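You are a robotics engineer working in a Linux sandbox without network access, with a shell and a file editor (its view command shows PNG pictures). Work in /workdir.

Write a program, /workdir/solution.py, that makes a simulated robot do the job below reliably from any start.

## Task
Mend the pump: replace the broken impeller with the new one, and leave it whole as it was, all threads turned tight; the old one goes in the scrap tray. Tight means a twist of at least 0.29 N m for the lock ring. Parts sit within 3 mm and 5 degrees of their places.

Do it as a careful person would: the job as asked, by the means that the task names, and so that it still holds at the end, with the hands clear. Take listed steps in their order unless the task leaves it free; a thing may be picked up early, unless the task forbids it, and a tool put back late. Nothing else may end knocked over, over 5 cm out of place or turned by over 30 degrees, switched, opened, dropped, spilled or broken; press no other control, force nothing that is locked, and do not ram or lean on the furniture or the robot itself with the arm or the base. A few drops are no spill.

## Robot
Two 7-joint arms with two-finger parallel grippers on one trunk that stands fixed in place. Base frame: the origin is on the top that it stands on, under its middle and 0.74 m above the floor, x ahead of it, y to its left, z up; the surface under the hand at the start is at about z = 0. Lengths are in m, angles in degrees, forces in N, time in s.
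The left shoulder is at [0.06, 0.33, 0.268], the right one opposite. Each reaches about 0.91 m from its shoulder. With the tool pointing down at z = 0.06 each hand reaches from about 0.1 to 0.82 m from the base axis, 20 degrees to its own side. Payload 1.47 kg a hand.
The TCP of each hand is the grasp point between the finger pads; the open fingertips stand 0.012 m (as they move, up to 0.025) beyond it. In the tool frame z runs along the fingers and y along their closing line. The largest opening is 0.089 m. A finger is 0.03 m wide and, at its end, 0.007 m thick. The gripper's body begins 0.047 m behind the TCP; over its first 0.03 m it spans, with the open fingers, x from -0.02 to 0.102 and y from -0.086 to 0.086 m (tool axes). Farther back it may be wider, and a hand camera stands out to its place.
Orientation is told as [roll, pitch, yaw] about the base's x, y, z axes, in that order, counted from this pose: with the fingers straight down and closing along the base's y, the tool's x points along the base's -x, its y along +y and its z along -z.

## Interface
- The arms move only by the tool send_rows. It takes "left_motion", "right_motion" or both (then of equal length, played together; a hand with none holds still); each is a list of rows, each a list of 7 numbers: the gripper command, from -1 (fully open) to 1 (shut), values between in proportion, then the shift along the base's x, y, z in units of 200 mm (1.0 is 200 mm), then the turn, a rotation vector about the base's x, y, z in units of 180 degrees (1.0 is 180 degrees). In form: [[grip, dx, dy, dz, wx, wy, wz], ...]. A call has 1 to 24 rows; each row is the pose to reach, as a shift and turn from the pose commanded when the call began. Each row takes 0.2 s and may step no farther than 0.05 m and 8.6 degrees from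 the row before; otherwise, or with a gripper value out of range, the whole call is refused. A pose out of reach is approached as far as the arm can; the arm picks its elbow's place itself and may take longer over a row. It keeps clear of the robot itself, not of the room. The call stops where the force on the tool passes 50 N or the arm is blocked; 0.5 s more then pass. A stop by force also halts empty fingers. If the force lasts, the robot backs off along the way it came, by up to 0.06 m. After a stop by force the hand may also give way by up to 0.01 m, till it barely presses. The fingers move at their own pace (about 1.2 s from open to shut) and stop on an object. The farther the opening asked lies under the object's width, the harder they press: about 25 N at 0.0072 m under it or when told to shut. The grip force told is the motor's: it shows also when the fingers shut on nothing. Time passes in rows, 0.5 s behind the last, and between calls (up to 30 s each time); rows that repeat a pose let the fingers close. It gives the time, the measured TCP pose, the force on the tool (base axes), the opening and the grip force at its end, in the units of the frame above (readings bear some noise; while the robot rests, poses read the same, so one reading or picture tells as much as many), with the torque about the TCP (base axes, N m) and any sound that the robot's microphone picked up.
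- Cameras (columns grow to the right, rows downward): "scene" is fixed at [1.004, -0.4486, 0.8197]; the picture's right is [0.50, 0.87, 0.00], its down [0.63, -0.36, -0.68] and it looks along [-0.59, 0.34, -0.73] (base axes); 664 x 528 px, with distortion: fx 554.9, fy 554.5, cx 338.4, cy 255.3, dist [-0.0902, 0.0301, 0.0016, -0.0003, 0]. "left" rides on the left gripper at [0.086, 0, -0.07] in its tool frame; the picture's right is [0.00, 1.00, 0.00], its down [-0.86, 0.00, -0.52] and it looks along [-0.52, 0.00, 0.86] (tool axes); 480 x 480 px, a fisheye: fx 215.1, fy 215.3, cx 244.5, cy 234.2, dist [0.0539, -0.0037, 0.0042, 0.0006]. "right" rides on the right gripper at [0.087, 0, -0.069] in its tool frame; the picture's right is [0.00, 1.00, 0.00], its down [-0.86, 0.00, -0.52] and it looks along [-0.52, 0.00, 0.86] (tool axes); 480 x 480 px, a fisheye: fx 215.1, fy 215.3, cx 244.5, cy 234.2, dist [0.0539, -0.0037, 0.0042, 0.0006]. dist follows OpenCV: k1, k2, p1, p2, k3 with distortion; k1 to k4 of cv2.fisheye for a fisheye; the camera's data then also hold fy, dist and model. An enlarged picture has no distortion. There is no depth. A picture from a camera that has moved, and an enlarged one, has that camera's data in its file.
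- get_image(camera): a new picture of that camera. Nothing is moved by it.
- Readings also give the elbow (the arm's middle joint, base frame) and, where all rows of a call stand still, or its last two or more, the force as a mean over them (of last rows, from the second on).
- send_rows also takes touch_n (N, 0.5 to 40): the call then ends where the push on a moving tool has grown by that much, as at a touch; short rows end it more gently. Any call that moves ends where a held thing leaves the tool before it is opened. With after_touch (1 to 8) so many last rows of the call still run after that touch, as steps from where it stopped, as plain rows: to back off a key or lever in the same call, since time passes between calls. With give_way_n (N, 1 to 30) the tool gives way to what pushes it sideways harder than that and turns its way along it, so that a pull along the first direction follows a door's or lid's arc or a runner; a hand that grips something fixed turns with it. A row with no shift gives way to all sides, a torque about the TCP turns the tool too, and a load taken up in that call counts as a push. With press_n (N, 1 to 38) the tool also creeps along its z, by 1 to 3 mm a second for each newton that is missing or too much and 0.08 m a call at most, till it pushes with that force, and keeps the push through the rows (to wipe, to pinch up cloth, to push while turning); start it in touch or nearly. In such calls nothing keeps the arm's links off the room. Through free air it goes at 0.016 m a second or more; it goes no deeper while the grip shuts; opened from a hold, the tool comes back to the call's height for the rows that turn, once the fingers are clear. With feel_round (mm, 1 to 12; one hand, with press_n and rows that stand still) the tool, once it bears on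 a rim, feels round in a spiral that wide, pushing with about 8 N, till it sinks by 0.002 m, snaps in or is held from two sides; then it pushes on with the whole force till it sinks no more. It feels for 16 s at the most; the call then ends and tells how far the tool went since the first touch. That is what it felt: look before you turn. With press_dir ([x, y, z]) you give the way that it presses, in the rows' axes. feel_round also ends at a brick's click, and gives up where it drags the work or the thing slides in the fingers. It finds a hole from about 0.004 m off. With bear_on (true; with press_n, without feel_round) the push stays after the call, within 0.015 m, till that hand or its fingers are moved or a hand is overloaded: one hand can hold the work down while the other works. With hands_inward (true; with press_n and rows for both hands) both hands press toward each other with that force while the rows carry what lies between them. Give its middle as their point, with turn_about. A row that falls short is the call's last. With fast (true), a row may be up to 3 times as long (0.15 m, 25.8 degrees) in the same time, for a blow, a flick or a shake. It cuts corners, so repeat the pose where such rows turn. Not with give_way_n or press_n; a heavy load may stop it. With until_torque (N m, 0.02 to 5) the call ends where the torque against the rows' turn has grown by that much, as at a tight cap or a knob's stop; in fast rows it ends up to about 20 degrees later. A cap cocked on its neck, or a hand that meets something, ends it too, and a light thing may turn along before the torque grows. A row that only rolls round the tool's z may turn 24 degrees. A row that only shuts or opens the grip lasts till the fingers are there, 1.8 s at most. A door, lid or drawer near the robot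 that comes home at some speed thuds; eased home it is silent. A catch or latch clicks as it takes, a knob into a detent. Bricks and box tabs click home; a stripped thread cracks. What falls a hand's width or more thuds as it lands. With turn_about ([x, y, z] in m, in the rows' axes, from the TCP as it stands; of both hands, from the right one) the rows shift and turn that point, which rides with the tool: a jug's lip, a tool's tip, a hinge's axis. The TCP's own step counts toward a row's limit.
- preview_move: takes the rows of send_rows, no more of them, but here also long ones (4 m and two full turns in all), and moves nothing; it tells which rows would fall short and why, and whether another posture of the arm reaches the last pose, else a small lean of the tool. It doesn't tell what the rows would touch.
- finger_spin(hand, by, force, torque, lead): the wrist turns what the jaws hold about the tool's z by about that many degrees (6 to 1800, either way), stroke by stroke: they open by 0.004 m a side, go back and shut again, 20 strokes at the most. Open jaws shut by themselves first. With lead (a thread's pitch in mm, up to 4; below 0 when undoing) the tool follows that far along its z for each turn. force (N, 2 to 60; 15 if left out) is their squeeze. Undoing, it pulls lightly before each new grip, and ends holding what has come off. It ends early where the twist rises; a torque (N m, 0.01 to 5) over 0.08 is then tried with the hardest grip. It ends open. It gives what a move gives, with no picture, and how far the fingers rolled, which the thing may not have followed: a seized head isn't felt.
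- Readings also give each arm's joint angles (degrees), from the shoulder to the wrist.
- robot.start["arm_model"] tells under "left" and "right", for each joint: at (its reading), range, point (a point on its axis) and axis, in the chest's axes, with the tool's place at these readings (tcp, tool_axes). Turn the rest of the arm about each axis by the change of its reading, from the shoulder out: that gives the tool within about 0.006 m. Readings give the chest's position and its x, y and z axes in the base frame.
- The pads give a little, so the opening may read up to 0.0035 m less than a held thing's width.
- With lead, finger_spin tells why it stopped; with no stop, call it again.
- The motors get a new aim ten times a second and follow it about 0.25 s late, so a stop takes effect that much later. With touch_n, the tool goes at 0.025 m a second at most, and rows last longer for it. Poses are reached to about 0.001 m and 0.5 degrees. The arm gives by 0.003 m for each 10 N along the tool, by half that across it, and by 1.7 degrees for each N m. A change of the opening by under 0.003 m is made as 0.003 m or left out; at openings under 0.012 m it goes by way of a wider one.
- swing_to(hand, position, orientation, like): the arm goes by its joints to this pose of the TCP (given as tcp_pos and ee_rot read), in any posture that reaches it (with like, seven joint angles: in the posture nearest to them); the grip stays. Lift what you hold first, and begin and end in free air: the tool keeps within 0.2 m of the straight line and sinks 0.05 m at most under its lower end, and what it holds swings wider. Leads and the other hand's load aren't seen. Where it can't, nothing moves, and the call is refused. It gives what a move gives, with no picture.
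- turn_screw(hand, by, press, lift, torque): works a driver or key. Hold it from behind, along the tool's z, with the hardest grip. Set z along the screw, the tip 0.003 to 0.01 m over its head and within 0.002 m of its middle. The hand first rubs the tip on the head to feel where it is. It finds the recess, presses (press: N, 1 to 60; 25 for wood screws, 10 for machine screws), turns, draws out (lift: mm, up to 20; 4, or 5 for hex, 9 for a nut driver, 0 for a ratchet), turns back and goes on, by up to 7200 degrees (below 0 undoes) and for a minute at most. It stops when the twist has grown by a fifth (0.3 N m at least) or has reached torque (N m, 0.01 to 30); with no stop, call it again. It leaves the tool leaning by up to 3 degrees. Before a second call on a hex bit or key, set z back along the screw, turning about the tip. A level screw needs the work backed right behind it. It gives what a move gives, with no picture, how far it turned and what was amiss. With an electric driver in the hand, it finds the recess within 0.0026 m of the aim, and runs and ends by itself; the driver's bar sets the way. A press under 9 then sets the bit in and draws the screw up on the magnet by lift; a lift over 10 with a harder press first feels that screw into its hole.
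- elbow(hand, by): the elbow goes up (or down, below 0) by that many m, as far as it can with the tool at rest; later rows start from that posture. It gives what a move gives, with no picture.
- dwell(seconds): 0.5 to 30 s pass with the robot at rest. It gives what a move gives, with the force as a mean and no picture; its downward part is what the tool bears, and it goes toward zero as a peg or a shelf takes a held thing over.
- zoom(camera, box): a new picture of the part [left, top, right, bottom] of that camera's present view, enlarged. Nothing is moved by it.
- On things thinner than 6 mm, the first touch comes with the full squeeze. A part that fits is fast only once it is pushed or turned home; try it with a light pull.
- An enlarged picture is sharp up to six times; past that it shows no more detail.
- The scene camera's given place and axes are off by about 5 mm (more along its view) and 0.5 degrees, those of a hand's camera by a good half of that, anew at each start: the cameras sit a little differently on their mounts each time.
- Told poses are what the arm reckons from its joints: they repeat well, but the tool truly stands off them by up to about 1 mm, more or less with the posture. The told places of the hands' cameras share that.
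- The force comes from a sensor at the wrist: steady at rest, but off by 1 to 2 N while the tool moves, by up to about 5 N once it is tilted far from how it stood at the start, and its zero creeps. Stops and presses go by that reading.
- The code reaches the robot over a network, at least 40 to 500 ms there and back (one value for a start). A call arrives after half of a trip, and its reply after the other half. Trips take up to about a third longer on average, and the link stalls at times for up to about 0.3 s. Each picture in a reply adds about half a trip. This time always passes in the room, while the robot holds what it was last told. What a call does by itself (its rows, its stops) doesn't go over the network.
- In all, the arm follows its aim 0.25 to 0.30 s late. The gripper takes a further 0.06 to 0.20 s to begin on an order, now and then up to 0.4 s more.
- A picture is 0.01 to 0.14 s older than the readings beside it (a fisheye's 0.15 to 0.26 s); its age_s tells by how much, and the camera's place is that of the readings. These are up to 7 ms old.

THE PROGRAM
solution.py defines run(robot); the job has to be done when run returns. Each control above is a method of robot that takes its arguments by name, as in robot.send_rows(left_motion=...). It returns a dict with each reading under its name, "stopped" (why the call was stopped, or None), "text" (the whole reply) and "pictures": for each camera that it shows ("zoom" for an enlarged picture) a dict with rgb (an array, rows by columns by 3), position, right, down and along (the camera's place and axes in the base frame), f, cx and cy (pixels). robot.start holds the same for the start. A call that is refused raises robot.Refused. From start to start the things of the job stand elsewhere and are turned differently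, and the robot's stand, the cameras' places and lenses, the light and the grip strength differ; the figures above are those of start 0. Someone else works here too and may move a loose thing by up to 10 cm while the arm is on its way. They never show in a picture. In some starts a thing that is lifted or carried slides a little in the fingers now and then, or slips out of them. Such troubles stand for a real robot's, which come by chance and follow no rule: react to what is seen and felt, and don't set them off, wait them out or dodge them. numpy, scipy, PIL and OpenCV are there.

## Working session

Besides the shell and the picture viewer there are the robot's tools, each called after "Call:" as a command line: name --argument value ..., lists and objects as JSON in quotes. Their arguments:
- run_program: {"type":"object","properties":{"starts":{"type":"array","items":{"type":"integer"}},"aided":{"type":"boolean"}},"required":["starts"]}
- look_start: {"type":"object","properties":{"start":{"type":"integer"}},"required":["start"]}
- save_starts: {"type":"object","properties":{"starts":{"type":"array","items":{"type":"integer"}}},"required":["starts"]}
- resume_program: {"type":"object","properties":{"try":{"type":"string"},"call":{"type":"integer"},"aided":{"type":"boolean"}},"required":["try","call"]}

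Start 0 reads:
t: 0.0
left_tcp_pos: [0.3839, 0.0774, 0.4038]
left_ee_rot: [0.0, 0.0, 0.1]
left_wrist_force: [0.1, 0.1, 0.1]
left_wrist_torque: [-0.01, 0.01, 0.0]
left_finger_gap: 0.0889
left_finger_force: 0.1
left_joint angles: [46.1, -11.4, -7.0, 100.0, -1.4, 91.3, -140.7]
left_elbow: [0.0601, 0.3389, 0.566]
right_tcp_pos: [0.3356, -0.2017, 0.3515]
right_ee_rot: [0.1, 0.0, 0.0]
right_wrist_force: [0.1, -0.1, -0.1]
right_wrist_torque: [0.01, 0.01, 0.0]
right_finger_gap: 0.0889
right_finger_force: 0.1
right_joint angles: [61.8, -38.4, -24.8, 126.4, -15.0, 89.4, -137.9]
right_elbow: [0.011, -0.468, 0.5269]
chest position: [0.0001, 0.0001, 0.2678]
chest axes: [[1.0, 0.0, 0.0], [0.0, 1.0, 0.0], [0.0, 0.0, 1.0]]
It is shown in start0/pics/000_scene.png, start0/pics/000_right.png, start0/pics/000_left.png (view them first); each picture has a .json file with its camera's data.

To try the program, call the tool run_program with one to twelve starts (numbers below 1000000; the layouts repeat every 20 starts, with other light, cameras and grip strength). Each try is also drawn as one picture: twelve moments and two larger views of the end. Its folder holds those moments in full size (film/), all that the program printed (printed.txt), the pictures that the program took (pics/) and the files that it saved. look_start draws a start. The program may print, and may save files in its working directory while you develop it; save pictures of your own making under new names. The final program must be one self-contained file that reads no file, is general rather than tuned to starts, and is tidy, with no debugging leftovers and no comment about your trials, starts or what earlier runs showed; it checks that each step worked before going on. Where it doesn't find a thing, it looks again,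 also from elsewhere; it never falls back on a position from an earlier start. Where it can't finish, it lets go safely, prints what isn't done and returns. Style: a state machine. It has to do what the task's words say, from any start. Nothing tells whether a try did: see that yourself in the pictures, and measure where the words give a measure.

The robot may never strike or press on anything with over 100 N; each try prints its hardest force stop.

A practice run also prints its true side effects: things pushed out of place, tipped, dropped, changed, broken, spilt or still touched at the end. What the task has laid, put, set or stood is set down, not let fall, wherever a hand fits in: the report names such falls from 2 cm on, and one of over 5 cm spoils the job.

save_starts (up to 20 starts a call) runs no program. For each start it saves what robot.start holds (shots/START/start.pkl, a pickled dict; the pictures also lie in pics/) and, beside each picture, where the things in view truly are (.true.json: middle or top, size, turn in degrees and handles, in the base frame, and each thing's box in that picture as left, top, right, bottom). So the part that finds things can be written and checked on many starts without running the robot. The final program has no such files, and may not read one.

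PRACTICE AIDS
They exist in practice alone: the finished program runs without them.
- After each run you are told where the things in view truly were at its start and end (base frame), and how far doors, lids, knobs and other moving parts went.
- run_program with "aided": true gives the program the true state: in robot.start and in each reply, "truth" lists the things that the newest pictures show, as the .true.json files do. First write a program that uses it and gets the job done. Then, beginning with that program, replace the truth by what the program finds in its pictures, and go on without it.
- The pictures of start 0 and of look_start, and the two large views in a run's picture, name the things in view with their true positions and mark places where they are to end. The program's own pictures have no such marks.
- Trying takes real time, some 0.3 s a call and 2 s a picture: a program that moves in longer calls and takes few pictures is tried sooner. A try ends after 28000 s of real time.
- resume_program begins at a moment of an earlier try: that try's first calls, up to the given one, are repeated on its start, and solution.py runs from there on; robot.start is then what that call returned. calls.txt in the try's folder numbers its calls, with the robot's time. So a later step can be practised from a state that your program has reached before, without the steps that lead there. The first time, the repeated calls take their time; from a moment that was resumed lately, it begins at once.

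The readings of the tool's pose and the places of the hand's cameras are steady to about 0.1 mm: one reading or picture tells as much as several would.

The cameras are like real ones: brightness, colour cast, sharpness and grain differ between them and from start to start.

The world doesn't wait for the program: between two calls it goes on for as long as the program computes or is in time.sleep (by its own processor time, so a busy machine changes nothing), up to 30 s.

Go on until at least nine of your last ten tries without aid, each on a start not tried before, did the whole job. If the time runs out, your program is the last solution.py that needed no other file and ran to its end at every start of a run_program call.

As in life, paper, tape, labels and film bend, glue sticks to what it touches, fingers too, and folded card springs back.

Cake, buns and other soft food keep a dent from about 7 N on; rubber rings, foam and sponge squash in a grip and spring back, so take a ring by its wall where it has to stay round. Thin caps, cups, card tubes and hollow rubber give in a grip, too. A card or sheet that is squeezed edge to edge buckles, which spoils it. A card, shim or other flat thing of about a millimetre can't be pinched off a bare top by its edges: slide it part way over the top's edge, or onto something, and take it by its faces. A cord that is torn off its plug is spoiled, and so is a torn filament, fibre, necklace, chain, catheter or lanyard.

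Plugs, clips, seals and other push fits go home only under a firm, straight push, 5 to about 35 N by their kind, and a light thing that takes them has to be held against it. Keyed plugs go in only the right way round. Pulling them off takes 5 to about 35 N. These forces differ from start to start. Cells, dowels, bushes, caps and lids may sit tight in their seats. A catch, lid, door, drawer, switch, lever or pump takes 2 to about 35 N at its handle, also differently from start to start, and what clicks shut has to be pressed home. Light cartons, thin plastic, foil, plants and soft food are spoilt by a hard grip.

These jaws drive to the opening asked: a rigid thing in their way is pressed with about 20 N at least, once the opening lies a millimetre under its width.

```bash
cd /workdir; ls -laR . | head -50; cat start0/pics/*.json
```

```text
.:
total 16
drwxr-xr-x  4 agent agent 4096 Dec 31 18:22 .
drwxr-xr-x 22 root  root  4096 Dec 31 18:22 ..
drwxr-xr-x  2 agent agent 4096 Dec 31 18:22 pics
drwxr-xr-x  3 agent agent 4096 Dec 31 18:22 start0

./pics:
total 8
drwxr-xr-x 2 agent agent 4096 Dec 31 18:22 .
drwxr-xr-x 4 agent agent 4096 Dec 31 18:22 ..

./start0:
total 12
drwxr-xr-x 3 agent agent 4096 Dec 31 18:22 .
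drwxr-xr-x 4 agent agent 4096 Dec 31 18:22 ..
drwxr-xr-x 2 agent agent 4096 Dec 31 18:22 pics

./start0/pics:
total 1072
drwxr-xr-x 2 agent agent   4096 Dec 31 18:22 .
drwxr-xr-x 3 agent agent   4096 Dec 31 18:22 ..
-rw-r--r-- 1 agent agent    272 Jan  1  1970 000_left.json
-rw-r--r-- 1 agent agent 264853 Jan  1  1970 000_left.png
-rw-r--r-- 1 agent agent    271 Jan  1  1970 000_right.json
-rw-r--r-- 1 agent agent 355117 Jan  1  1970 000_right.png
-rw-r--r-- 1 agent agent    275 Jan  1  1970 000_scene.json
-rw-r--r-- 1 agent agent 453717 Jan  1  1970 000_scene.png
{"position": [0.2971, 0.0779, 0.4735], "right": [-0.0012, 1.0, -0.0004], "down": [0.8562, 0.0013, 0.5165], "along": [0.5165, 0.0002, -0.8562], "f": 215.1, "cx": 244.5, "cy": 234.2, "fy": 215.3, "dist": [0.0539, -0.0037, 0.0042, 0.0006], "model": "fisheye", "age_s": 0.184}{"position": [0.2478, -0.2016, 0.4209], "right": [0.0015, 1.0, 0.001], "down": [0.8567, -0.0019, 0.5159], "along": [0.5159, 0.0001, -0.8567], "f": 215.1, "cx": 244.5, "cy": 234.2, "fy": 215.3, "dist": [0.0539, -0.0037, 0.0042, 0.0006], "model": "fisheye", "age_s": 0.237}{"position": [1.004, -0.4486, 0.8197], "right": [0.4992, 0.8665, 0.0], "down": [0.6319, -0.364, -0.6842], "along": [-0.5929, 0.3415, -0.7293], "f": 554.9, "cx": 338.4, "cy": 255.3, "fy": 554.5, "dist": [-0.0902, 0.0301, 0.0016, -0.0003, 0], "model": "radial", "age_s": 0.109}
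```

View /workdir/start0/pics/000_scene.png

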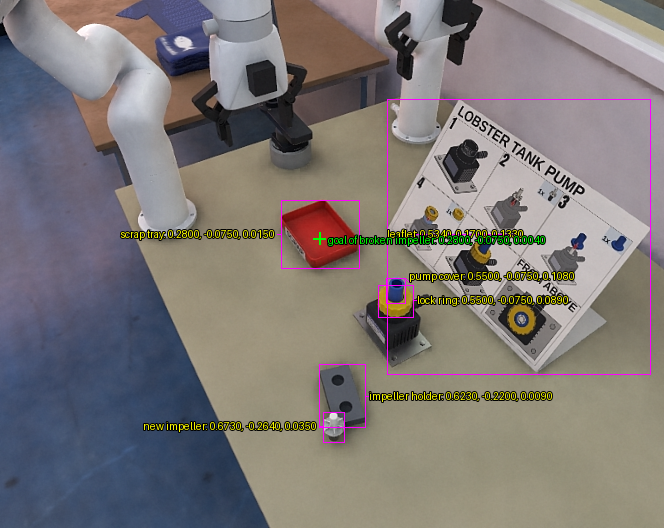

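View /workdir/start0/pics/000_right.png

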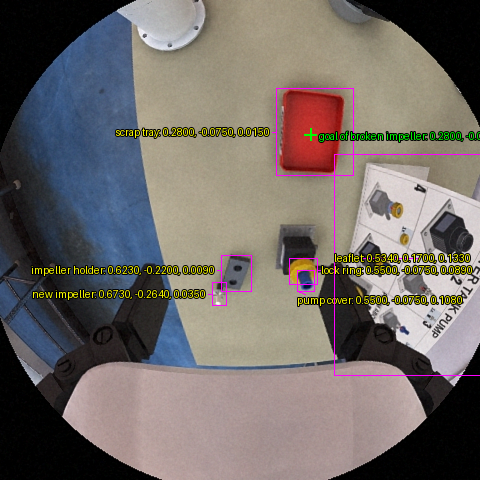

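View /workdir/start0/pics/000_left.png

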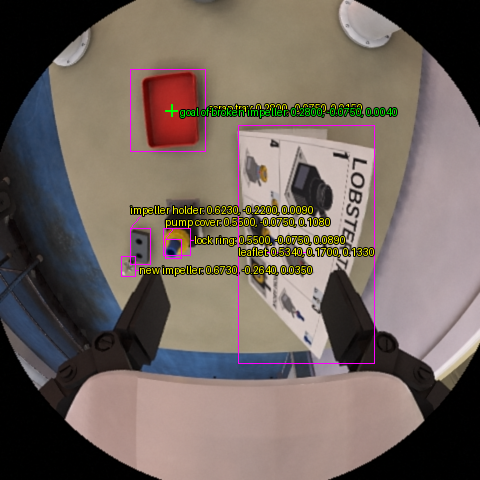

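Call:
save_starts --starts '[0,1,2,3,4,5,6,7,8,9,10,11,12,13,14,15,16,17,18,19]'

```text
shots/0: start.pkl, pics/000_scene.true.json, pics/000_right.true.json, pics/000_left.true.json
shots/1: start.pkl, pics/000_scene.true.json, pics/000_right.true.json, pics/000_left.true.json
shots/2: start.pkl, pics/000_scene.true.json, pics/000_right.true.json, pics/000_left.true.json
shots/3: start.pkl, pics/000_scene.true.json, pics/000_right.true.json, pics/000_left.true.json
shots/4: start.pkl, pics/000_scene.true.json, pics/000_right.true.json, pics/000_left.true.json
shots/5: start.pkl, pics/000_scene.true.json, pics/000_right.true.json, pics/000_left.true.json
shots/6: start.pkl, pics/000_scene.true.json, pics/000_right.true.json, pics/000_left.true.json
shots/7: start.pkl, pics/000_scene.true.json, pics/000_right.true.json, pics/000_left.true.json
shots/8: start.pkl, pics/000_scene.true.json, pics/000_right.true.json, pics/000_left.true.json
shots/9: start.pkl, pics/000_scene.true.json, pics/000_right.true.json, pics/000_left.true.json
shots/10: start.pkl, pics/000_scene.true.json, pics/000_right.true.json, pics/000_left.true.json
shots/11: start.pkl, pics/000_scene.true.json, pics/000_right.true.json, pics/000_left.true.json
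shots/12: start.pkl, pics/000_scene.true.json, pics/000_right.true.json, pics/000_left.true.json
shots/13: start.pkl, pics/000_scene.true.json, pics/000_right.true.json, pics/000_left.true.json
shots/14: start.pkl, pics/000_scene.true.json, pics/000_right.true.json, pics/000_left.true.json
shots/15: start.pkl, pics/000_scene.true.json, pics/000_right.true.json, pics/000_left.true.json
shots/16: start.pkl, pics/000_scene.true.json, pics/000_right.true.json, pics/000_left.true.json
shots/17: start.pkl, pics/000_scene.true.json, pics/000_right.true.json, pics/000_left.true.json
shots/18: start.pkl, pics/000_scene.true.json, pics/000_right.true.json, pics/000_left.true.json
shots/19: start.pkl, pics/000_scene.true.json, pics/000_right.true.json, pics/000_left.true.json
```

```bash
cd /workdir; nproc; free -g; python3 -c "import sys,numpy,scipy,cv2,PIL;print(sys.version,numpy.__version__,scipy.__version__,cv2.__version__,PIL.__version__)"; pip list 2>/dev/null | head -50
```

```text
2
               total        used        free      shared  buff/cache   available
Mem:               3           0           3           0           0           3
Swap:              0           0           0
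3.13.15 (main, Aug  5 2026, 12:25:43) [GCC 15.3.0] 2.3.5 1.16.1 4.12.0 12.3.0
```

```bash
cd /workdir; ls -R shots/0; cat shots/0/pics/000_scene.true.json; echo; python3 -c "
import pickle
d=pickle.load(open('shots/0/start.pkl','rb'))
for k,v in d.items():
    if k=='pictures':
        for c,p in v.items(): print(c,{kk:(vv.shape if kk=='rgb' else vv) for kk,vv in p.items()})
    else: print(k,repr(v))
"
```

```text
shots/0:
pics
start.pkl

shots/0/pics:
000_left.json
000_left.png
000_left.true.json
000_right.json
000_right.png
000_right.true.json
000_scene.json
000_scene.png
000_scene.true.json
{"time_s": 0.0, "things": [{"name": "new impeller", "centre": [0.673, -0.264, 0.035], "size": [0.033, 0.033, 0.069], "yaw": -25.0, "tilt": 0, "foot_top_z": [0.0, 0.069], "box": [323, 412, 344, 442]}, {"name": "pump cover", "centre": [0.55, -0.075, 0.108], "size": [0.046, 0.046, 0.046], "yaw": 0.0, "tilt": 0, "foot_top_z": [0.085, 0.131], "box": [386, 278, 405, 303]}, {"name": "lock ring", "centre": [0.55, -0.075, 0.089], "size": [0.058, 0.058, 0.02], "yaw": 0.0, "tilt": 0, "foot_top_z": [0.079, 0.099], "box": [378, 285, 413, 317]}, {"name": "pump scrap", "top": [0.28, -0.075, 0.004], "size": [0.136, 0.096], "yaw": 0.0}, {"name": "leaflet", "centre": [0.534, 0.17, 0.133], "size": [0.42, 0.193, 0.265], "yaw": 4.0, "tilt": 0, "foot_top_z": [0.0, 0.265], "box": [387, 99, 650, 374]}, {"name": "scrap tray", "centre": [0.28, -0.075, 0.015], "size": [0.15, 0.11, 0.03], "yaw": 0.0, "tilt": 0, "foot_top_z": [0.0, 0.03], "box": [281, 200, 359, 268]}, {"name": "impeller holder", "centre": [0.623, -0.22, 0.009], "size": [0.1, 0.05, 0.018], "yaw": -15.0, "tilt": 0, "foot_top_z": [0.0, 0.018], "box": [319, 364, 365, 427]}]}
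stopped None
text 't: 0.0\nleft_tcp_pos: [0.3839, 0.0774, 0.4038]\nleft_ee_rot: [0.0, 0.0, 0.1]\nleft_wrist_force: [0.1, 0.1, 0.1]\nleft_wrist_torque: [-0.01, 0.01, 0.0]\nleft_finger_gap: 0.0889\nleft_finger_force: 0.1\nleft_joint angles: [46.1, -11.4, -7.0, 100.0, -1.4, 91.3, -140.7]\nleft_elbow: [0.0601, 0.3389, 0.566]\nright_tcp_pos: [0.3356, -0.2017, 0.3515]\nright_ee_rot: [0.1, 0.0, 0.0]\nright_wrist_force: [0.1, -0.1, -0.1]\nright_wrist_torque: [0.01, 0.01, 0.0]\nright_finger_gap: 0.0889\nright_finger_force: 0.1\nright_joint angles: [61.8, -38.4, -24.8, 126.4, -15.0, 89.4, -137.9]\nright_elbow: [0.011, -0.468, 0.5269]\nchest position: [0.0001, 0.0001, 0.2678]\nchest axes: [[1.0, 0.0, 0.0], [0.0, 1.0, 0.0], [0.0, 0.0, 1.0]]'
t 0.0
left_tcp_pos [0.3839, 0.0774, 0.4038]
left_ee_rot [0.0, 0.0, 0.1]
left_wrist_force [0.1, 0.1, 0.1]
left_wrist_torque [-0.01, 0.01, 0.0]
left_finger_gap 0.0889
left_finger_force 0.1
left_joint angles [46.1, -11.4, -7.0, 100.0, -1.4, 91.3, -140.7]
left_elbow [0.0601, 0.3389, 0.566]
right_tcp_pos [0.3356, -0.2017, 0.3515]
right_ee_rot [0.1, 0.0, 0.0]
right_wrist_force [0.1, -0.1, -0.1]
right_wrist_torque [0.01, 0.01, 0.0]
right_finger_gap 0.0889
right_finger_force 0.1
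right_joint angles [61.8, -38.4, -24.8, 126.4, -15.0, 89.4, -137.9]
right_elbow [0.011, -0.468, 0.5269]
chest position [0.0001, 0.0001, 0.2678]
chest axes [[1.0, 0.0, 0.0], [0.0, 1.0, 0.0], [0.0, 0.0, 1.0]]
scene {'position': array([ 1.004 , -0.4486,  0.8197]), 'right': array([0.4992, 0.8665, 0.    ]), 'down': array([ 0.6319, -0.364 , -0.6842]), 'along': array([-0.5929,  0.3415, -0.7293]), 'f': 554.9, 'cx': 338.4, 'cy': 255.3, 'fy': 554.5, 'dist': array([-0.0902,  0.0301,  0.0016, -0.0003,  0.    ]), 'model': 'radial', 'age_s': 0.109, 'rgb': (528, 664, 3)}
right {'position': array([ 0.2478, -0.2016,  0.4209]), 'right': array([0.0015, 1.    , 0.001 ]), 'down': array([ 0.8567, -0.0019,  0.5159]), 'along': array([ 5.159e-01,  1.000e-04, -8.567e-01]), 'f': 215.1, 'cx': 244.5, 'cy': 234.2, 'fy': 215.3, 'dist': array([ 0.0539, -0.0037,  0.0042,  0.0006]), 'model': 'fisheye', 'age_s': 0.237, 'rgb': (480, 480, 3)}
left {'position': array([0.2971, 0.0779, 0.4735]), 'right': array([-1.2e-03,  1.0e+00, -4.0e-04]), 'down': array([0.8562, 0.0013, 0.5165]), 'along': array([ 5.165e-01,  2.000e-04, -8.562e-01]), 'f': 215.1, 'cx': 244.5, 'cy': 234.2, 'fy': 215.3, 'dist': array([ 0.0539, -0.0037,  0.0042,  0.0006]), 'model': 'fisheye', 'age_s': 0.184, 'rgb': (480, 480, 3)}
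arm_model {'left': {'at': [46.06, -11.37, -6.96, 100.0, -1.37, 91.3, -140.68], 'range': [[-175.0, 175.0], [-116.0, 118.0], [-175.0, 175.0], [-3.0, 181.0], [-175.0, 175.0], [-95.0, 178.0], [-175.0, 175.0]], 'point': [[0.06, 0.33, 0.0], [0.06, 0.33, 0.0], [0.0199, 0.3716, 0.2873], [0.06, 0.3392, 0.2976], [0.3251, 0.1254, 0.3827], [0.3251, 0.1254, 0.3827], [0.384, 0.0773, 0.2857]], 'axis': [[0.0, 0.0, -1.0], [0.72, 0.694, 0.0], [0.1368, -0.1419, -0.9804], [0.6322, 0.7744, -0.0239], [-0.7748, 0.6318, -0.0224], [0.632, 0.775, 0.0], [0.0002, -0.0002, 1.0]], 'slides': [False, False, False, False, False, False, False], 'tcp': [0.384, 0.0774, 0.1359], 'tool_axes': [[-1.0, -0.0022, 0.0002], [-0.0022, 1.0, 0.0002], [-0.0002, 0.0002, -1.0]]}, 'right': {'at': [61.78, -38.4, -24.79, 126.38, -15.01, 89.36, -137.91], 'range': [[-175.0, 175.0], [-116.0, 118.0], [-175.0, 175.0], [-3.0, 181.0], [-175.0, 175.0], [-95.0, 178.0], [-175.0, 175.0]], 'point': [[0.06, -0.33, 0.0], [0.06, -0.33, 0.0], [-0.0261, -0.4904, 0.2297], [0.011, -0.4679, 0.2593], [0.2794, -0.2529, 0.3304], [0.2794, -0.2529, 0.3304], [0.3358, -0.2019, 0.2334]], 'axis': [[0.0, 0.0, 1.0], [-0.8812, 0.4728, 0.0], [-0.2937, -0.5473, 0.7837], [-0.6446, 0.7188, 0.2604], [0.7425, 0.6698, -0.0108], [-0.6698, 0.7426, 0.0015], [-0.0007, 0.0014, -1.0]], 'slides': [False, False, False, False, False, False, False], 'tcp': [0.3357, -0.2017, 0.0836], 'tool_axes': [[-1.0, 0.0006, 0.0007], [0.0006, 1.0, 0.0014], [-0.0007, 0.0014, -1.0]]}}
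```

```bash
cd /workdir; mkdir -p view; python3 -c "
import cv2,numpy as np
for g in range(5):
    ims=[cv2.imread(f'shots/{g*4+i}/pics/000_scene.png') for i in range(4)]
    for i,im in enumerate(ims): cv2.putText(im,str(g*4+i),(5,25),0,1,(0,255,0),2)
    cv2.imwrite(f'view/scenes{g}.png',np.vstack([np.hstack(ims[:2]),np.hstack(ims[2:])]))
"
python3 -c "
import json
for s in range(20):
    d=json.load(open(f'shots/{s}/pics/000_scene.true.json'))
    print(s)
    L=d if isinstance(d,list) else d.get('things',d)
    for t in L: print('   ',{k:v for k,v in t.items() if k!='box'})
" | head -60
```

```text
0
    {'name': 'new impeller', 'centre': [0.673, -0.264, 0.035], 'size': [0.033, 0.033, 0.069], 'yaw': -25.0, 'tilt': 0, 'foot_top_z': [0.0, 0.069]}
    {'name': 'pump cover', 'centre': [0.55, -0.075, 0.108], 'size': [0.046, 0.046, 0.046], 'yaw': 0.0, 'tilt': 0, 'foot_top_z': [0.085, 0.131]}
    {'name': 'lock ring', 'centre': [0.55, -0.075, 0.089], 'size': [0.058, 0.058, 0.02], 'yaw': 0.0, 'tilt': 0, 'foot_top_z': [0.079, 0.099]}
    {'name': 'pump scrap', 'top': [0.28, -0.075, 0.004], 'size': [0.136, 0.096], 'yaw': 0.0}
    {'name': 'leaflet', 'centre': [0.534, 0.17, 0.133], 'size': [0.42, 0.193, 0.265], 'yaw': 4.0, 'tilt': 0, 'foot_top_z': [0.0, 0.265]}
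    {'name': 'scrap tray', 'centre': [0.28, -0.075, 0.015], 'size': [0.15, 0.11, 0.03], 'yaw': 0.0, 'tilt': 0, 'foot_top_z': [0.0, 0.03]}
    {'name': 'impeller holder', 'centre': [0.623, -0.22, 0.009], 'size': [0.1, 0.05, 0.018], 'yaw': -15.0, 'tilt': 0, 'foot_top_z': [0.0, 0.018]}
1
    {'name': 'new impeller', 'centre': [0.38, -0.03, 0.035], 'size': [0.033, 0.033, 0.069], 'yaw': 90.0, 'tilt': 0, 'foot_top_z': [0.0, 0.069]}
    {'name': 'pump cover', 'centre': [0.45, 0.075, 0.108], 'size': [0.046, 0.046, 0.046], 'yaw': -180.0, 'tilt': 0, 'foot_top_z': [0.085, 0.131]}
    {'name': 'lock ring', 'centre': [0.45, 0.075, 0.089], 'size': [0.058, 0.058, 0.02], 'yaw': -180.0, 'tilt': 0, 'foot_top_z': [0.079, 0.099]}
    {'name': 'pump scrap', 'top': [0.72, 0.075, 0.004], 'size': [0.136, 0.096], 'yaw': -180.0}
    {'name': 'leaflet', 'centre': [0.59, -0.211, 0.133], 'size': [0.42, 0.193, 0.265], 'yaw': 173.0, 'tilt': 0, 'foot_top_z': [0.0, 0.265]}
    {'name': 'impeller holder', 'centre': [0.26, 0.11, 0.009], 'size': [0.1, 0.05, 0.018], 'yaw': -180.0, 'tilt': 0, 'foot_top_z': [0.0, 0.018]}
2
    {'name': 'new impeller', 'centre': [0.153, -0.068, 0.035], 'size': [0.033, 0.033, 0.069], 'yaw': 30.0, 'tilt': 0, 'foot_top_z': [0.0, 0.069]}
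    {'name': 'pump cover', 'centre': [0.275, 0.05, 0.108], 'size': [0.046, 0.046, 0.046], 'yaw': -90.0, 'tilt': 0, 'foot_top_z': [0.085, 0.131]}
    {'name': 'lock ring', 'centre': [0.275, 0.05, 0.089], 'size': [0.058, 0.058, 0.02], 'yaw': -90.0, 'tilt': 0, 'foot_top_z': [0.079, 0.099]}
    {'name': 'broken impeller', 'centre': [0.275, 0.05, 0.075], 'size': [0.033, 0.033, 0.069], 'yaw': -90.0, 'tilt': 0, 'foot_top_z': [0.04, 0.109]}
    {'name': 'pump scrap', 'top': [0.275, 0.32, 0.004], 'size': [0.136, 0.096], 'yaw': -90.0}
    {'name': 'leaflet', 'centre': [0.607, 0.079, 0.133], 'size': [0.42, 0.193, 0.265], 'yaw': -101.0, 'tilt': 0, 'foot_top_z': [0.0, 0.265]}
    {'name': 'scrap tray', 'centre': [0.275, 0.32, 0.015], 'size': [0.15, 0.11, 0.03], 'yaw': -90.0, 'tilt': 0, 'foot_top_z': [0.0, 0.03]}
3
    {'name': 'new impeller', 'centre': [0.34, 0.059, 0.035], 'size': [0.033, 0.033, 0.069], 'yaw': 92.0, 'tilt': 0, 'foot_top_z': [0.0, 0.069]}
    {'name': 'pump cover', 'centre': [0.275, 0.15, 0.108], 'size': [0.046, 0.046, 0.046], 'yaw': -90.0, 'tilt': 0, 'foot_top_z': [0.085, 0.131]}
    {'name': 'lock ring', 'centre': [0.275, 0.15, 0.089], 'size': [0.058, 0.058, 0.02], 'yaw': -90.0, 'tilt': 0, 'foot_top_z': [0.079, 0.099]}
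    {'name': 'pump scrap', 'top': [0.275, 0.42, 0.004], 'size': [0.136, 0.096], 'yaw': -90.0}
    {'name': 'scrap tray', 'centre': [0.275, 0.42, 0.015], 'size': [0.15, 0.11, 0.03], 'yaw': -90.0, 'tilt': 0, 'foot_top_z': [0.0, 0.03]}
    {'name': 'leaflet', 'centre': [0.54, 0.147, 0.133], 'size': [0.42, 0.193, 0.265], 'yaw': -75.0, 'tilt': 0, 'foot_top_z': [0.0, 0.265]}
    {'name': 'impeller holder', 'centre': [0.24, -0.04, 0.009], 'size': [0.1, 0.05, 0.018], 'yaw': -90.0, 'tilt': 0, 'foot_top_z': [0.0, 0.018]}
4
    {'name': 'new impeller', 'centre': [0.121, -0.143, 0.035], 'size': [0.033, 0.033, 0.069], 'yaw': 158.0, 'tilt': 0, 'foot_top_z': [0.0, 0.069]}
    {'name': 'pump cover', 'centre': [0.225, 0.0, 0.108], 'size': [0.046, 0.046, 0.046], 'yaw': -90.0, 'tilt': 0, 'foot_top_z': [0.085, 0.131]}
    {'name': 'lock ring', 'centre': [0.225, 0.0, 0.089], 'size': [0.058, 0.058, 0.02], 'yaw': -90.0, 'tilt': 0, 'foot_top_z': [0.079, 0.099]}
    {'name': 'pump scrap', 'top': [0.225, 0.27, 0.004], 'size': [0.136, 0.096], 'yaw': -90.0}
    {'name': 'leaflet', 'centre': [0.539, 0.013, 0.133], 'size': [0.42, 0.193, 0.265], 'yaw': -108.0, 'tilt': 0, 'foot_top_z': [0.0, 0.265]}
    {'name': 'scrap tray', 'centre': [0.225, 0.27, 0.015], 'size': [0.15, 0.11, 0.03], 'yaw': -90.0, 'tilt': 0, 'foot_top_z': [0.0, 0.03]}
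    {'name': 'impeller holder', 'centre': [0.19, -0.19, 0.009], 'size': [0.1, 0.05, 0.018], 'yaw': -90.0, 'tilt': 0, 'foot_top_z': [0.0, 0.018]}
5
    {'name': 'new impeller', 'centre': [0.218, -0.072, 0.035], 'size': [0.033, 0.033, 0.069], 'yaw': 117.0, 'tilt': 0, 'foot_top_z': [0.0, 0.069]}
    {'name': 'pump cover', 'centre': [0.275, 0.1, 0.108], 'size': [0.046, 0.046, 0.046], 'yaw': -90.0, 'tilt': 0, 'foot_top_z': [0.085, 0.131]}
    {'name': 'lock ring', 'centre': [0.275, 0.1, 0.089], 'size': [0.058, 0.058, 0.02], 'yaw': -90.0, 'tilt': 0, 'foot_top_z': [0.079, 0.099]}
    {'name': 'broken impeller', 'centre': [0.275, 0.1, 0.075], 'size': [0.033, 0.033, 0.069], 'yaw': -90.0, 'tilt': 0, 'foot_top_z': [0.04, 0.109]}
    {'name': 'pump scrap', 'top': [0.275, 0.37, 0.004], 'size': [0.136, 0.096], 'yaw': -90.0}
    {'name': 'scrap tray', 'centre': [0.275, 0.37, 0.015], 'size': [0.15, 0.11, 0.03], 'yaw': -90.0, 'tilt': 0, 'foot_top_z': [0.0, 0.03]}
    {'name': 'leaflet', 'centre': [0.488, 0.224, 0.133], 'size': [0.42, 0.193, 0.265], 'yaw': -89.0, 'tilt': 0, 'foot_top_z': [0.0, 0.265]}
    {'name': 'impeller holder', 'centre': [0.262, -0.07, 0.009], 'size': [0.1, 0.05, 0.018], 'yaw': -124.0, 'tilt': 0, 'foot_top_z': [0.0, 0.018]}
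6
    {'name': 'new impeller', 'centre': [0.661, -0.285, 0.035], 'size': [0.033, 0.033, 0.069], 'yaw': 0.0, 'tilt': 0, 'foot_top_z': [0.0, 0.069]}
    {'name': 'pump cover', 'centre': [0.55, -0.075, 0.108], 'size': [0.046, 0.046, 0.046], 'yaw': 0.0, 'tilt': 0, 'foot_top_z': [0.085, 0.131]}
    {'name': 'lock ring', 'centre': [0.55, -0.075, 0.089], 'size': [0.058, 0.058, 0.02], 'yaw': 0.0, 'tilt': 0, 'foot_top_z': [0.079, 0.099]}
    {'name': 'pump scrap', 'top': [0.28, -0.075, 0.004], 'size': [0.136, 0.096], 'yaw': 0.0}
    {'name': 'scrap tray', 'centre': [0.28, -0.075, 0.015], 'size': [0.15, 0.11, 0.03], 'yaw': 0.0, 'tilt': 0, 'foot_top_z': [0.0, 0.03]}
7
    {'name': 'new impeller', 'centre': [0.486, 0.115, 0.039], 'size': [0.033, 0.033, 0.069], 'yaw': 131.0, 'tilt': 0, 'foot_top_z': [0.004, 0.073]}
    {'name': 'pump cover', 'centre': [0.55, 0.075, 0.108], 'size': [0.046, 0.046, 0.046], 'yaw': 180.0, 'tilt': 0, 'foot_top_z': [0.085, 0.131]}
    {'name': 'lock ring', 'centre': [0.55, 0.075, 0.089], 'size': [0.058, 0.058, 0.02], 'yaw': 180.0, 'tilt': 0, 'foot_top_z': [0.079, 0.099]}
    {'name': 'pump scrap', 'top': [0.82, 0.075, 0.004], 'size': [0.136, 0.096], 'yaw': 180.0}
    {'name': 'impeller holder', 'centre': [0.36, 0.11, 0.009], 'size': [0.1, 0.05, 0.018], 'yaw': 180.0, 'tilt': 0, 'foot_top_z': [0.0, 0.018]}Traceback (most recent call last):
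  File "<string>", line 7, in <module>
    for t in L: print('   ',{k:v for k,v in t.items() if k!='box'})
                ~~~~~^^^^^^^^^^^^^^^^^^^^^^^^^^^^^^^^^^^^^^^^^^^^^^
BrokenPipeError: [Errno 32] Broken pipe
```

View /workdir/view/scenes0.png

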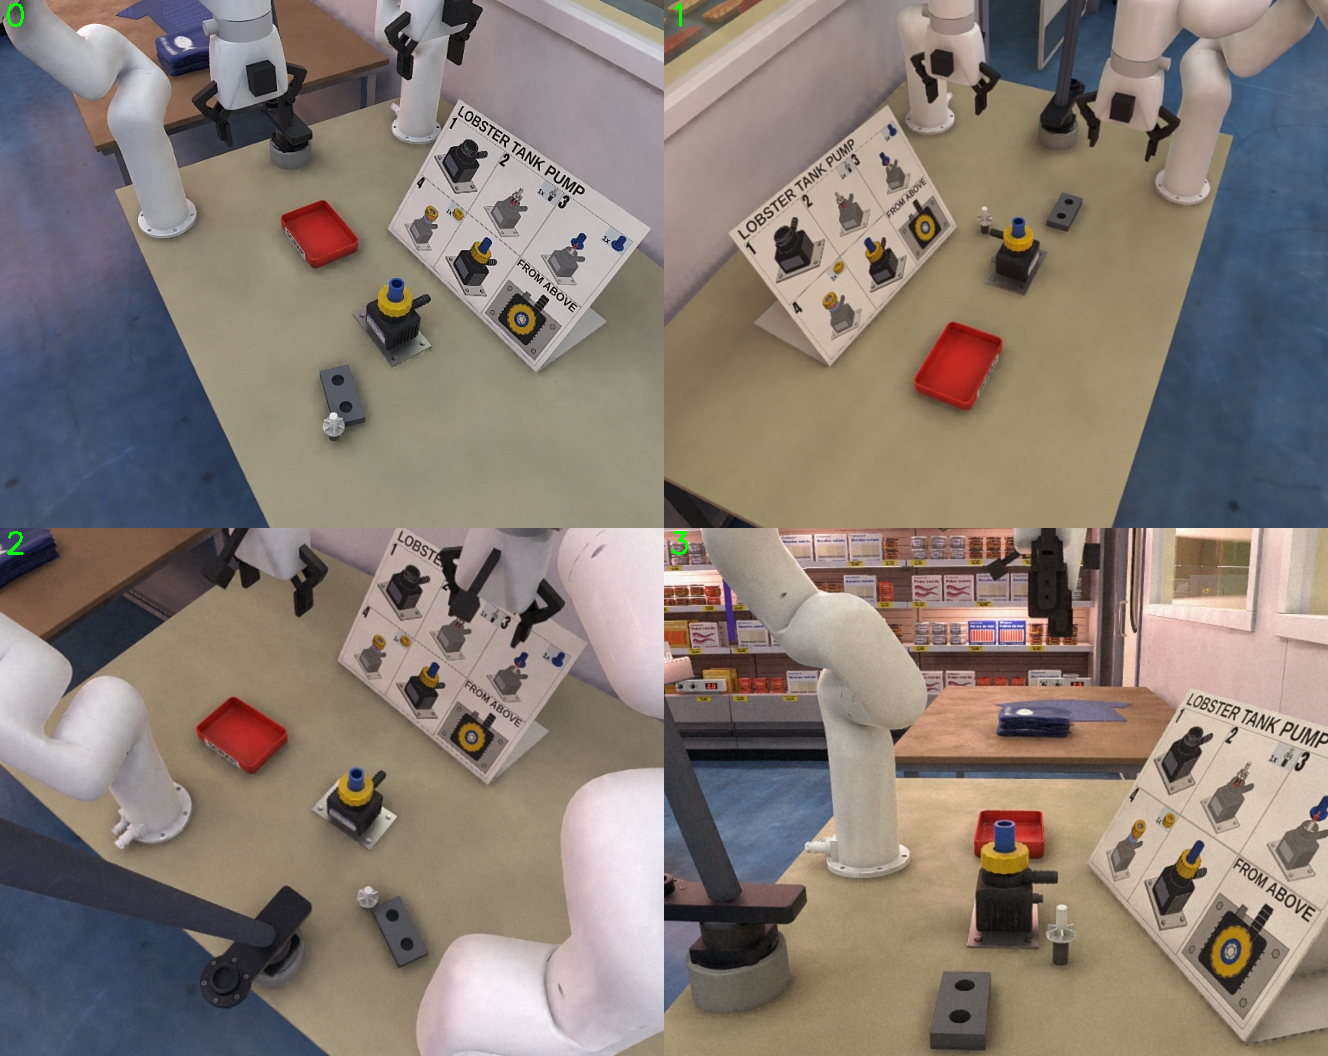

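View /workdir/view/scenes1.png

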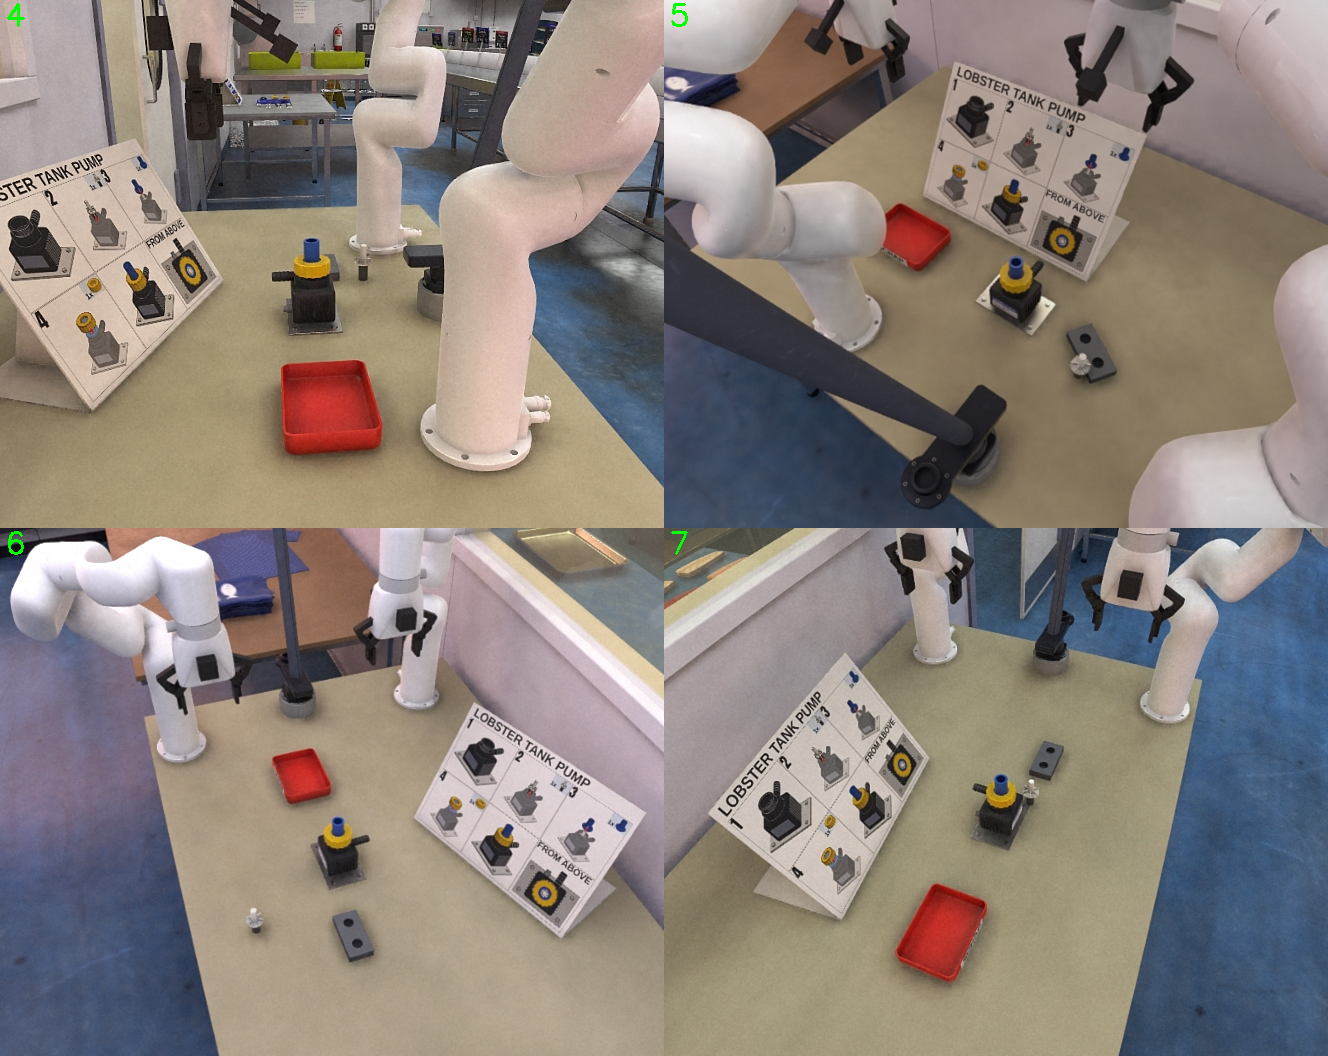

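```bash
cd /workdir; cat > tr.py <<'E'
import json
def truth(s):
    T={}
    for c in ['scene','left','right']:
        for t in json.load(open(f'shots/{s}/pics/000_{c}.true.json'))['things']:
            T.setdefault(t['name'],t).setdefault('seen',[]).append(c[0])
    return T
if __name__=='__main__':
    import pickle
    for s in range(20):
        T=truth(s)
        d=pickle.load(open(f'shots/{s}/start.pkl','rb'))
        o=f'{s:2d} '
        for n in ['lock ring','new impeller','impeller holder','scrap tray','leaflet']:
            t=T.get(n)
            o+= f"{n[:3]} {t['centre'][0]:.3f},{t['centre'][1]:+.3f},z{t['foot_top_z'][0]:.3f} {t['yaw']:+4.0f} {''.join(t['seen']):3s}| " if t else f'{n} --- |'
        print(o, set(T)-{'lock ring','new impeller','impeller holder','scrap tray','leaflet','pump cover','pump scrap','broken impeller'} or '')
    for s in range(20):
        d=pickle.load(open(f'shots/{s}/start.pkl','rb'))
        print(s,d['left_tcp_pos'],d['left_ee_rot'],d['right_tcp_pos'],d['right_ee_rot'],d['chest position'],d['pictures']['scene']['position'])
E
python3 tr.py
```

```text
 0 loc 0.550,-0.075,z0.079   +0 slr| new 0.673,-0.264,z0.000  -25 slr| imp 0.623,-0.220,z0.000  -15 slr| scr 0.280,-0.075,z0.000   +0 slr| lea 0.534,+0.170,z0.000   +4 slr|  
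 1 loc 0.450,+0.075,z0.079 -180 slr| new 0.380,-0.030,z0.000  +90 slr| imp 0.260,+0.110,z0.000 -180 slr| scrap tray --- |lea 0.590,-0.211,z0.000 +173 slr|  
 2 loc 0.275,+0.050,z0.079  -90 slr| new 0.153,-0.068,z0.000  +30 slr| impeller holder --- |scr 0.275,+0.320,z0.000  -90 slr| lea 0.607,+0.079,z0.000 -101 slr|  
 3 loc 0.275,+0.150,z0.079  -90 slr| new 0.340,+0.059,z0.000  +92 slr| imp 0.240,-0.040,z0.000  -90 slr| scr 0.275,+0.420,z0.000  -90 slr| lea 0.540,+0.147,z0.000  -75 slr|  
 4 loc 0.225,+0.000,z0.079  -90 slr| new 0.121,-0.143,z0.000 +158 slr| imp 0.190,-0.190,z0.000  -90 slr| scr 0.225,+0.270,z0.000  -90 slr| lea 0.539,+0.013,z0.000 -108 slr|  
 5 loc 0.275,+0.100,z0.079  -90 slr| new 0.218,-0.072,z0.000 +117 slr| imp 0.262,-0.070,z0.000 -124 slr| scr 0.275,+0.370,z0.000  -90 slr| lea 0.488,+0.224,z0.000  -89 slr|  
 6 loc 0.550,-0.075,z0.079   +0 slr| new 0.661,-0.285,z0.000   +0 slr| impeller holder --- |scr 0.280,-0.075,z0.000   +0 slr| leaflet --- | 
 7 loc 0.550,+0.075,z0.079 +180 slr| new 0.486,+0.115,z0.004 +131 slr| imp 0.360,+0.110,z0.000 +180 slr| scrap tray --- |lea 0.667,-0.222,z0.000 -175 slr|  
 8 loc 0.275,+0.100,z0.079  -90 slr| new 0.387,+0.033,z0.000  -13 slr| imp 0.240,-0.090,z0.000  -90 slr| scr 0.275,+0.370,z0.000  -90 slr| leaflet --- | 
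 9 loc 0.550,-0.075,z0.079   +0 slr| new 0.439,-0.040,z0.000 -122 slr| impeller holder --- |scr 0.280,-0.075,z0.000   +0 slr| lea 0.677,+0.205,z0.000  -14 slr|  
10 loc 0.275,+0.100,z0.079  -90 slr| new 0.148,+0.019,z0.000 -154 slr| imp 0.240,-0.090,z0.000  -90 slr| scr 0.275,+0.370,z0.000  -90 slr| lea 0.504,-0.019,z0.000  -96 slr|  
11 loc 0.225,+0.050,z0.079  -90 slr| new 0.195,-0.051,z0.000 +154 slr| imp 0.190,-0.140,z0.000  -90 slr| scr 0.225,+0.320,z0.000  -90 slr| lea 0.543,+0.108,z0.000  -89 slr|  
12 loc 0.550,-0.075,z0.079   +0 slr| new 0.660,+0.002,z0.000 -161 slr| impeller holder --- |scr 0.280,-0.075,z0.000   +0 slr| lea 0.513,+0.177,z0.000  +12 slr|  
13 loc 0.225,+0.050,z0.079  -90 slr| new 0.315,+0.131,z0.000  +42 slr| impeller holder --- |scr 0.225,+0.320,z0.000  -90 slr| lea 0.591,+0.115,z0.000  -84 slr|  
14 loc 0.225,+0.000,z0.079  -90 slr| new 0.134,+0.055,z0.000 +168 slr| imp 0.190,-0.190,z0.000  -90 slr| scr 0.225,+0.270,z0.000  -90 slr| lea 0.567,+0.065,z0.000 -102 slr|  
15 loc 0.225,+0.000,z0.079  -90 slr| new 0.092,+0.018,z0.000   -5 slr| imp 0.190,-0.190,z0.000  -90 slr| scr 0.225,+0.270,z0.000  -90 slr| lea 0.586,+0.038,z0.000  -94 slr|  
16 loc 0.450,+0.075,z0.079 +180 slr| new 0.427,+0.241,z0.000  -45 slr| imp 0.371,+0.210,z0.000 -147 slr| scrap tray --- |lea 0.478,-0.282,z0.000 -163 slr|  
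17 loc 0.225,+0.050,z0.079  -90 slr| new 0.079,-0.176,z0.000 -106 slr| imp 0.190,-0.140,z0.000  -90 slr| scr 0.225,+0.320,z0.000  -90 slr| lea 0.594,+0.104,z0.000  -95 slr|  
18 loc 0.275,+0.100,z0.079  -90 slr| new 0.151,-0.056,z0.000 -148 slr| imp 0.240,-0.090,z0.000  -90 slr| scrap tray --- |lea 0.577,+0.070,z0.000 -102 slr|  
19 loc 0.275,+0.050,z0.079  -90 slr| new 0.313,+0.146,z0.000   +0 slr| imp 0.240,-0.140,z0.000  -90 slr| scr 0.275,+0.320,z0.000  -90 slr| lea 0.644,+0.108,z0.000  -81 slr|  
0 [0.3839, 0.0774, 0.4038] [0.0, 0.0, 0.1] [0.3356, -0.2017, 0.3515] [0.1, 0.0, 0.0] [0.0001, 0.0001, 0.2678] [ 1.004  -0.4486  0.8197]
1 [0.3971, 0.2358, 0.3263] [0.0, 0.0, -0.1] [0.3833, -0.0805, 0.3214] [0.0, 0.0, 0.0] [-0.0, 0.0, 0.2679] [1.307  0.3997 0.9961]
2 [0.3184, 0.2276, 0.3699] [0.1, 0.1, 0.1] [0.4623, -0.0221, 0.3553] [0.0, 0.0, 0.0] [-0.0, 0.0001, 0.2682] [-0.1066 -0.2143  0.8486]
3 [0.3485, 0.401, 0.3492] [0.0, 0.0, 0.0] [0.3164, 0.0509, 0.3877] [0.0, 0.0, -0.1] [-0.0, -0.0, 0.2679] [ 0.2964 -0.5625  0.3978]
4 [0.3549, 0.1649, 0.3382] [0.1, -0.1, 0.0] [0.3689, -0.1311, 0.3724] [0.0, 0.0, 0.0] [-0.0002, 0.0001, 0.2681] [0.2759 0.8534 0.4316]
5 [0.3302, 0.422, 0.3694] [0.0, 0.0, 0.0] [0.3919, 0.0185, 0.4102] [0.0, 0.1, -0.1] [-0.0001, -0.0001, 0.2678] [-0.156  -0.1842  0.8202]
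6 [0.3779, 0.1022, 0.3891] [0.0, 0.0, 0.0] [0.4098, -0.2762, 0.3862] [0.0, 0.0, 0.0] [0.0001, 0.0, 0.2678] [ 1.4126 -0.3794  1.1304]
7 [0.3241, 0.2205, 0.3594] [0.0, 0.0, 0.0] [0.3672, -0.1357, 0.3798] [0.0, 0.0, 0.0] [0.0, 0.0, 0.2681] [1.1174 0.3106 0.8311]
8 [0.3901, 0.5029, 0.3622] [0.0, 0.0, -0.1] [0.3182, 0.0386, 0.3908] [0.0, 0.0, 0.0] [-0.0, 0.0001, 0.2681] [-0.1674 -0.1891  0.6673]
9 [0.3834, 0.0805, 0.3502] [0.0, 0.0, 0.0] [0.4265, -0.2648, 0.3232] [0.1, 0.1, -0.1] [-0.0001, -0.0, 0.268] [ 1.1894 -0.7245  0.895 ]
10 [0.3987, 0.4389, 0.3217] [0.0, 0.0, -0.1] [0.4925, 0.0171, 0.3269] [0.0, 0.0, 0.0] [0.0001, -0.0001, 0.2681] [-0.2195 -0.1945  0.8395]
11 [0.3689, 0.2801, 0.4136] [-0.1, 0.0, 0.0] [0.4623, 0.0048, 0.3292] [0.0, 0.1, 0.0] [0.0001, -0.0, 0.2682] [-0.2044 -0.3181  0.7073]
12 [0.3704, 0.1276, 0.339] [0.0, 0.0, 0.1] [0.3454, -0.1828, 0.3401] [0.1, 0.1, 0.0] [-0.0001, -0.0001, 0.2681] [ 1.3436 -0.3078  0.8817]
13 [0.3973, 0.4923, 0.3758] [0.0, 0.0, 0.0] [0.3917, -0.0095, 0.392] [-0.1, 0.0, 0.0] [-0.0001, 0.0001, 0.2682] [-0.3299 -2.3698  0.7079]
14 [0.3993, 0.2961, 0.3183] [-0.1, 0.0, 0.0] [0.3845, -0.0741, 0.3687] [0.0, 0.0, 0.0] [0.0001, 0.0, 0.268] [-0.1938 -0.2743  0.7753]
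15 [0.3886, 0.2513, 0.3366] [0.0, -0.1, 0.0] [0.3831, -0.0829, 0.3363] [0.0, 0.0, -0.1] [-0.0001, 0.0, 0.2681] [-0.1729 -0.2724  0.8812]
16 [0.3279, 0.2138, 0.3981] [-0.2, 0.2, 0.1] [0.3837, -0.0791, 0.3063] [-0.1, 0.0, -0.1] [-0.0001, -0.0002, 0.268] [-0.18    0.4029  0.6545]
17 [0.4092, 0.3435, 0.313] [0.1, -0.2, 0.1] [0.3839, -0.0767, 0.3666] [0.0, 0.0, 0.0] [-0.0001, -0.0001, 0.2679] [-0.3339 -0.4784  0.6209]
18 [0.2116, 0.7003, 0.3885] [0.0, 0.0, -0.1] [0.4617, 0.0237, 0.3591] [0.0, 0.1, 0.0] [-0.0, 0.0001, 0.2679] [-0.1844 -0.3369  0.7058]
19 [0.3559, 0.2954, 0.3246] [0.0, 0.0, -0.1] [0.4611, -0.0411, 0.3595] [0.0, 0.0, -0.1] [0.0002, 0.0002, 0.2679] [0.098  0.0478 0.9966]
```

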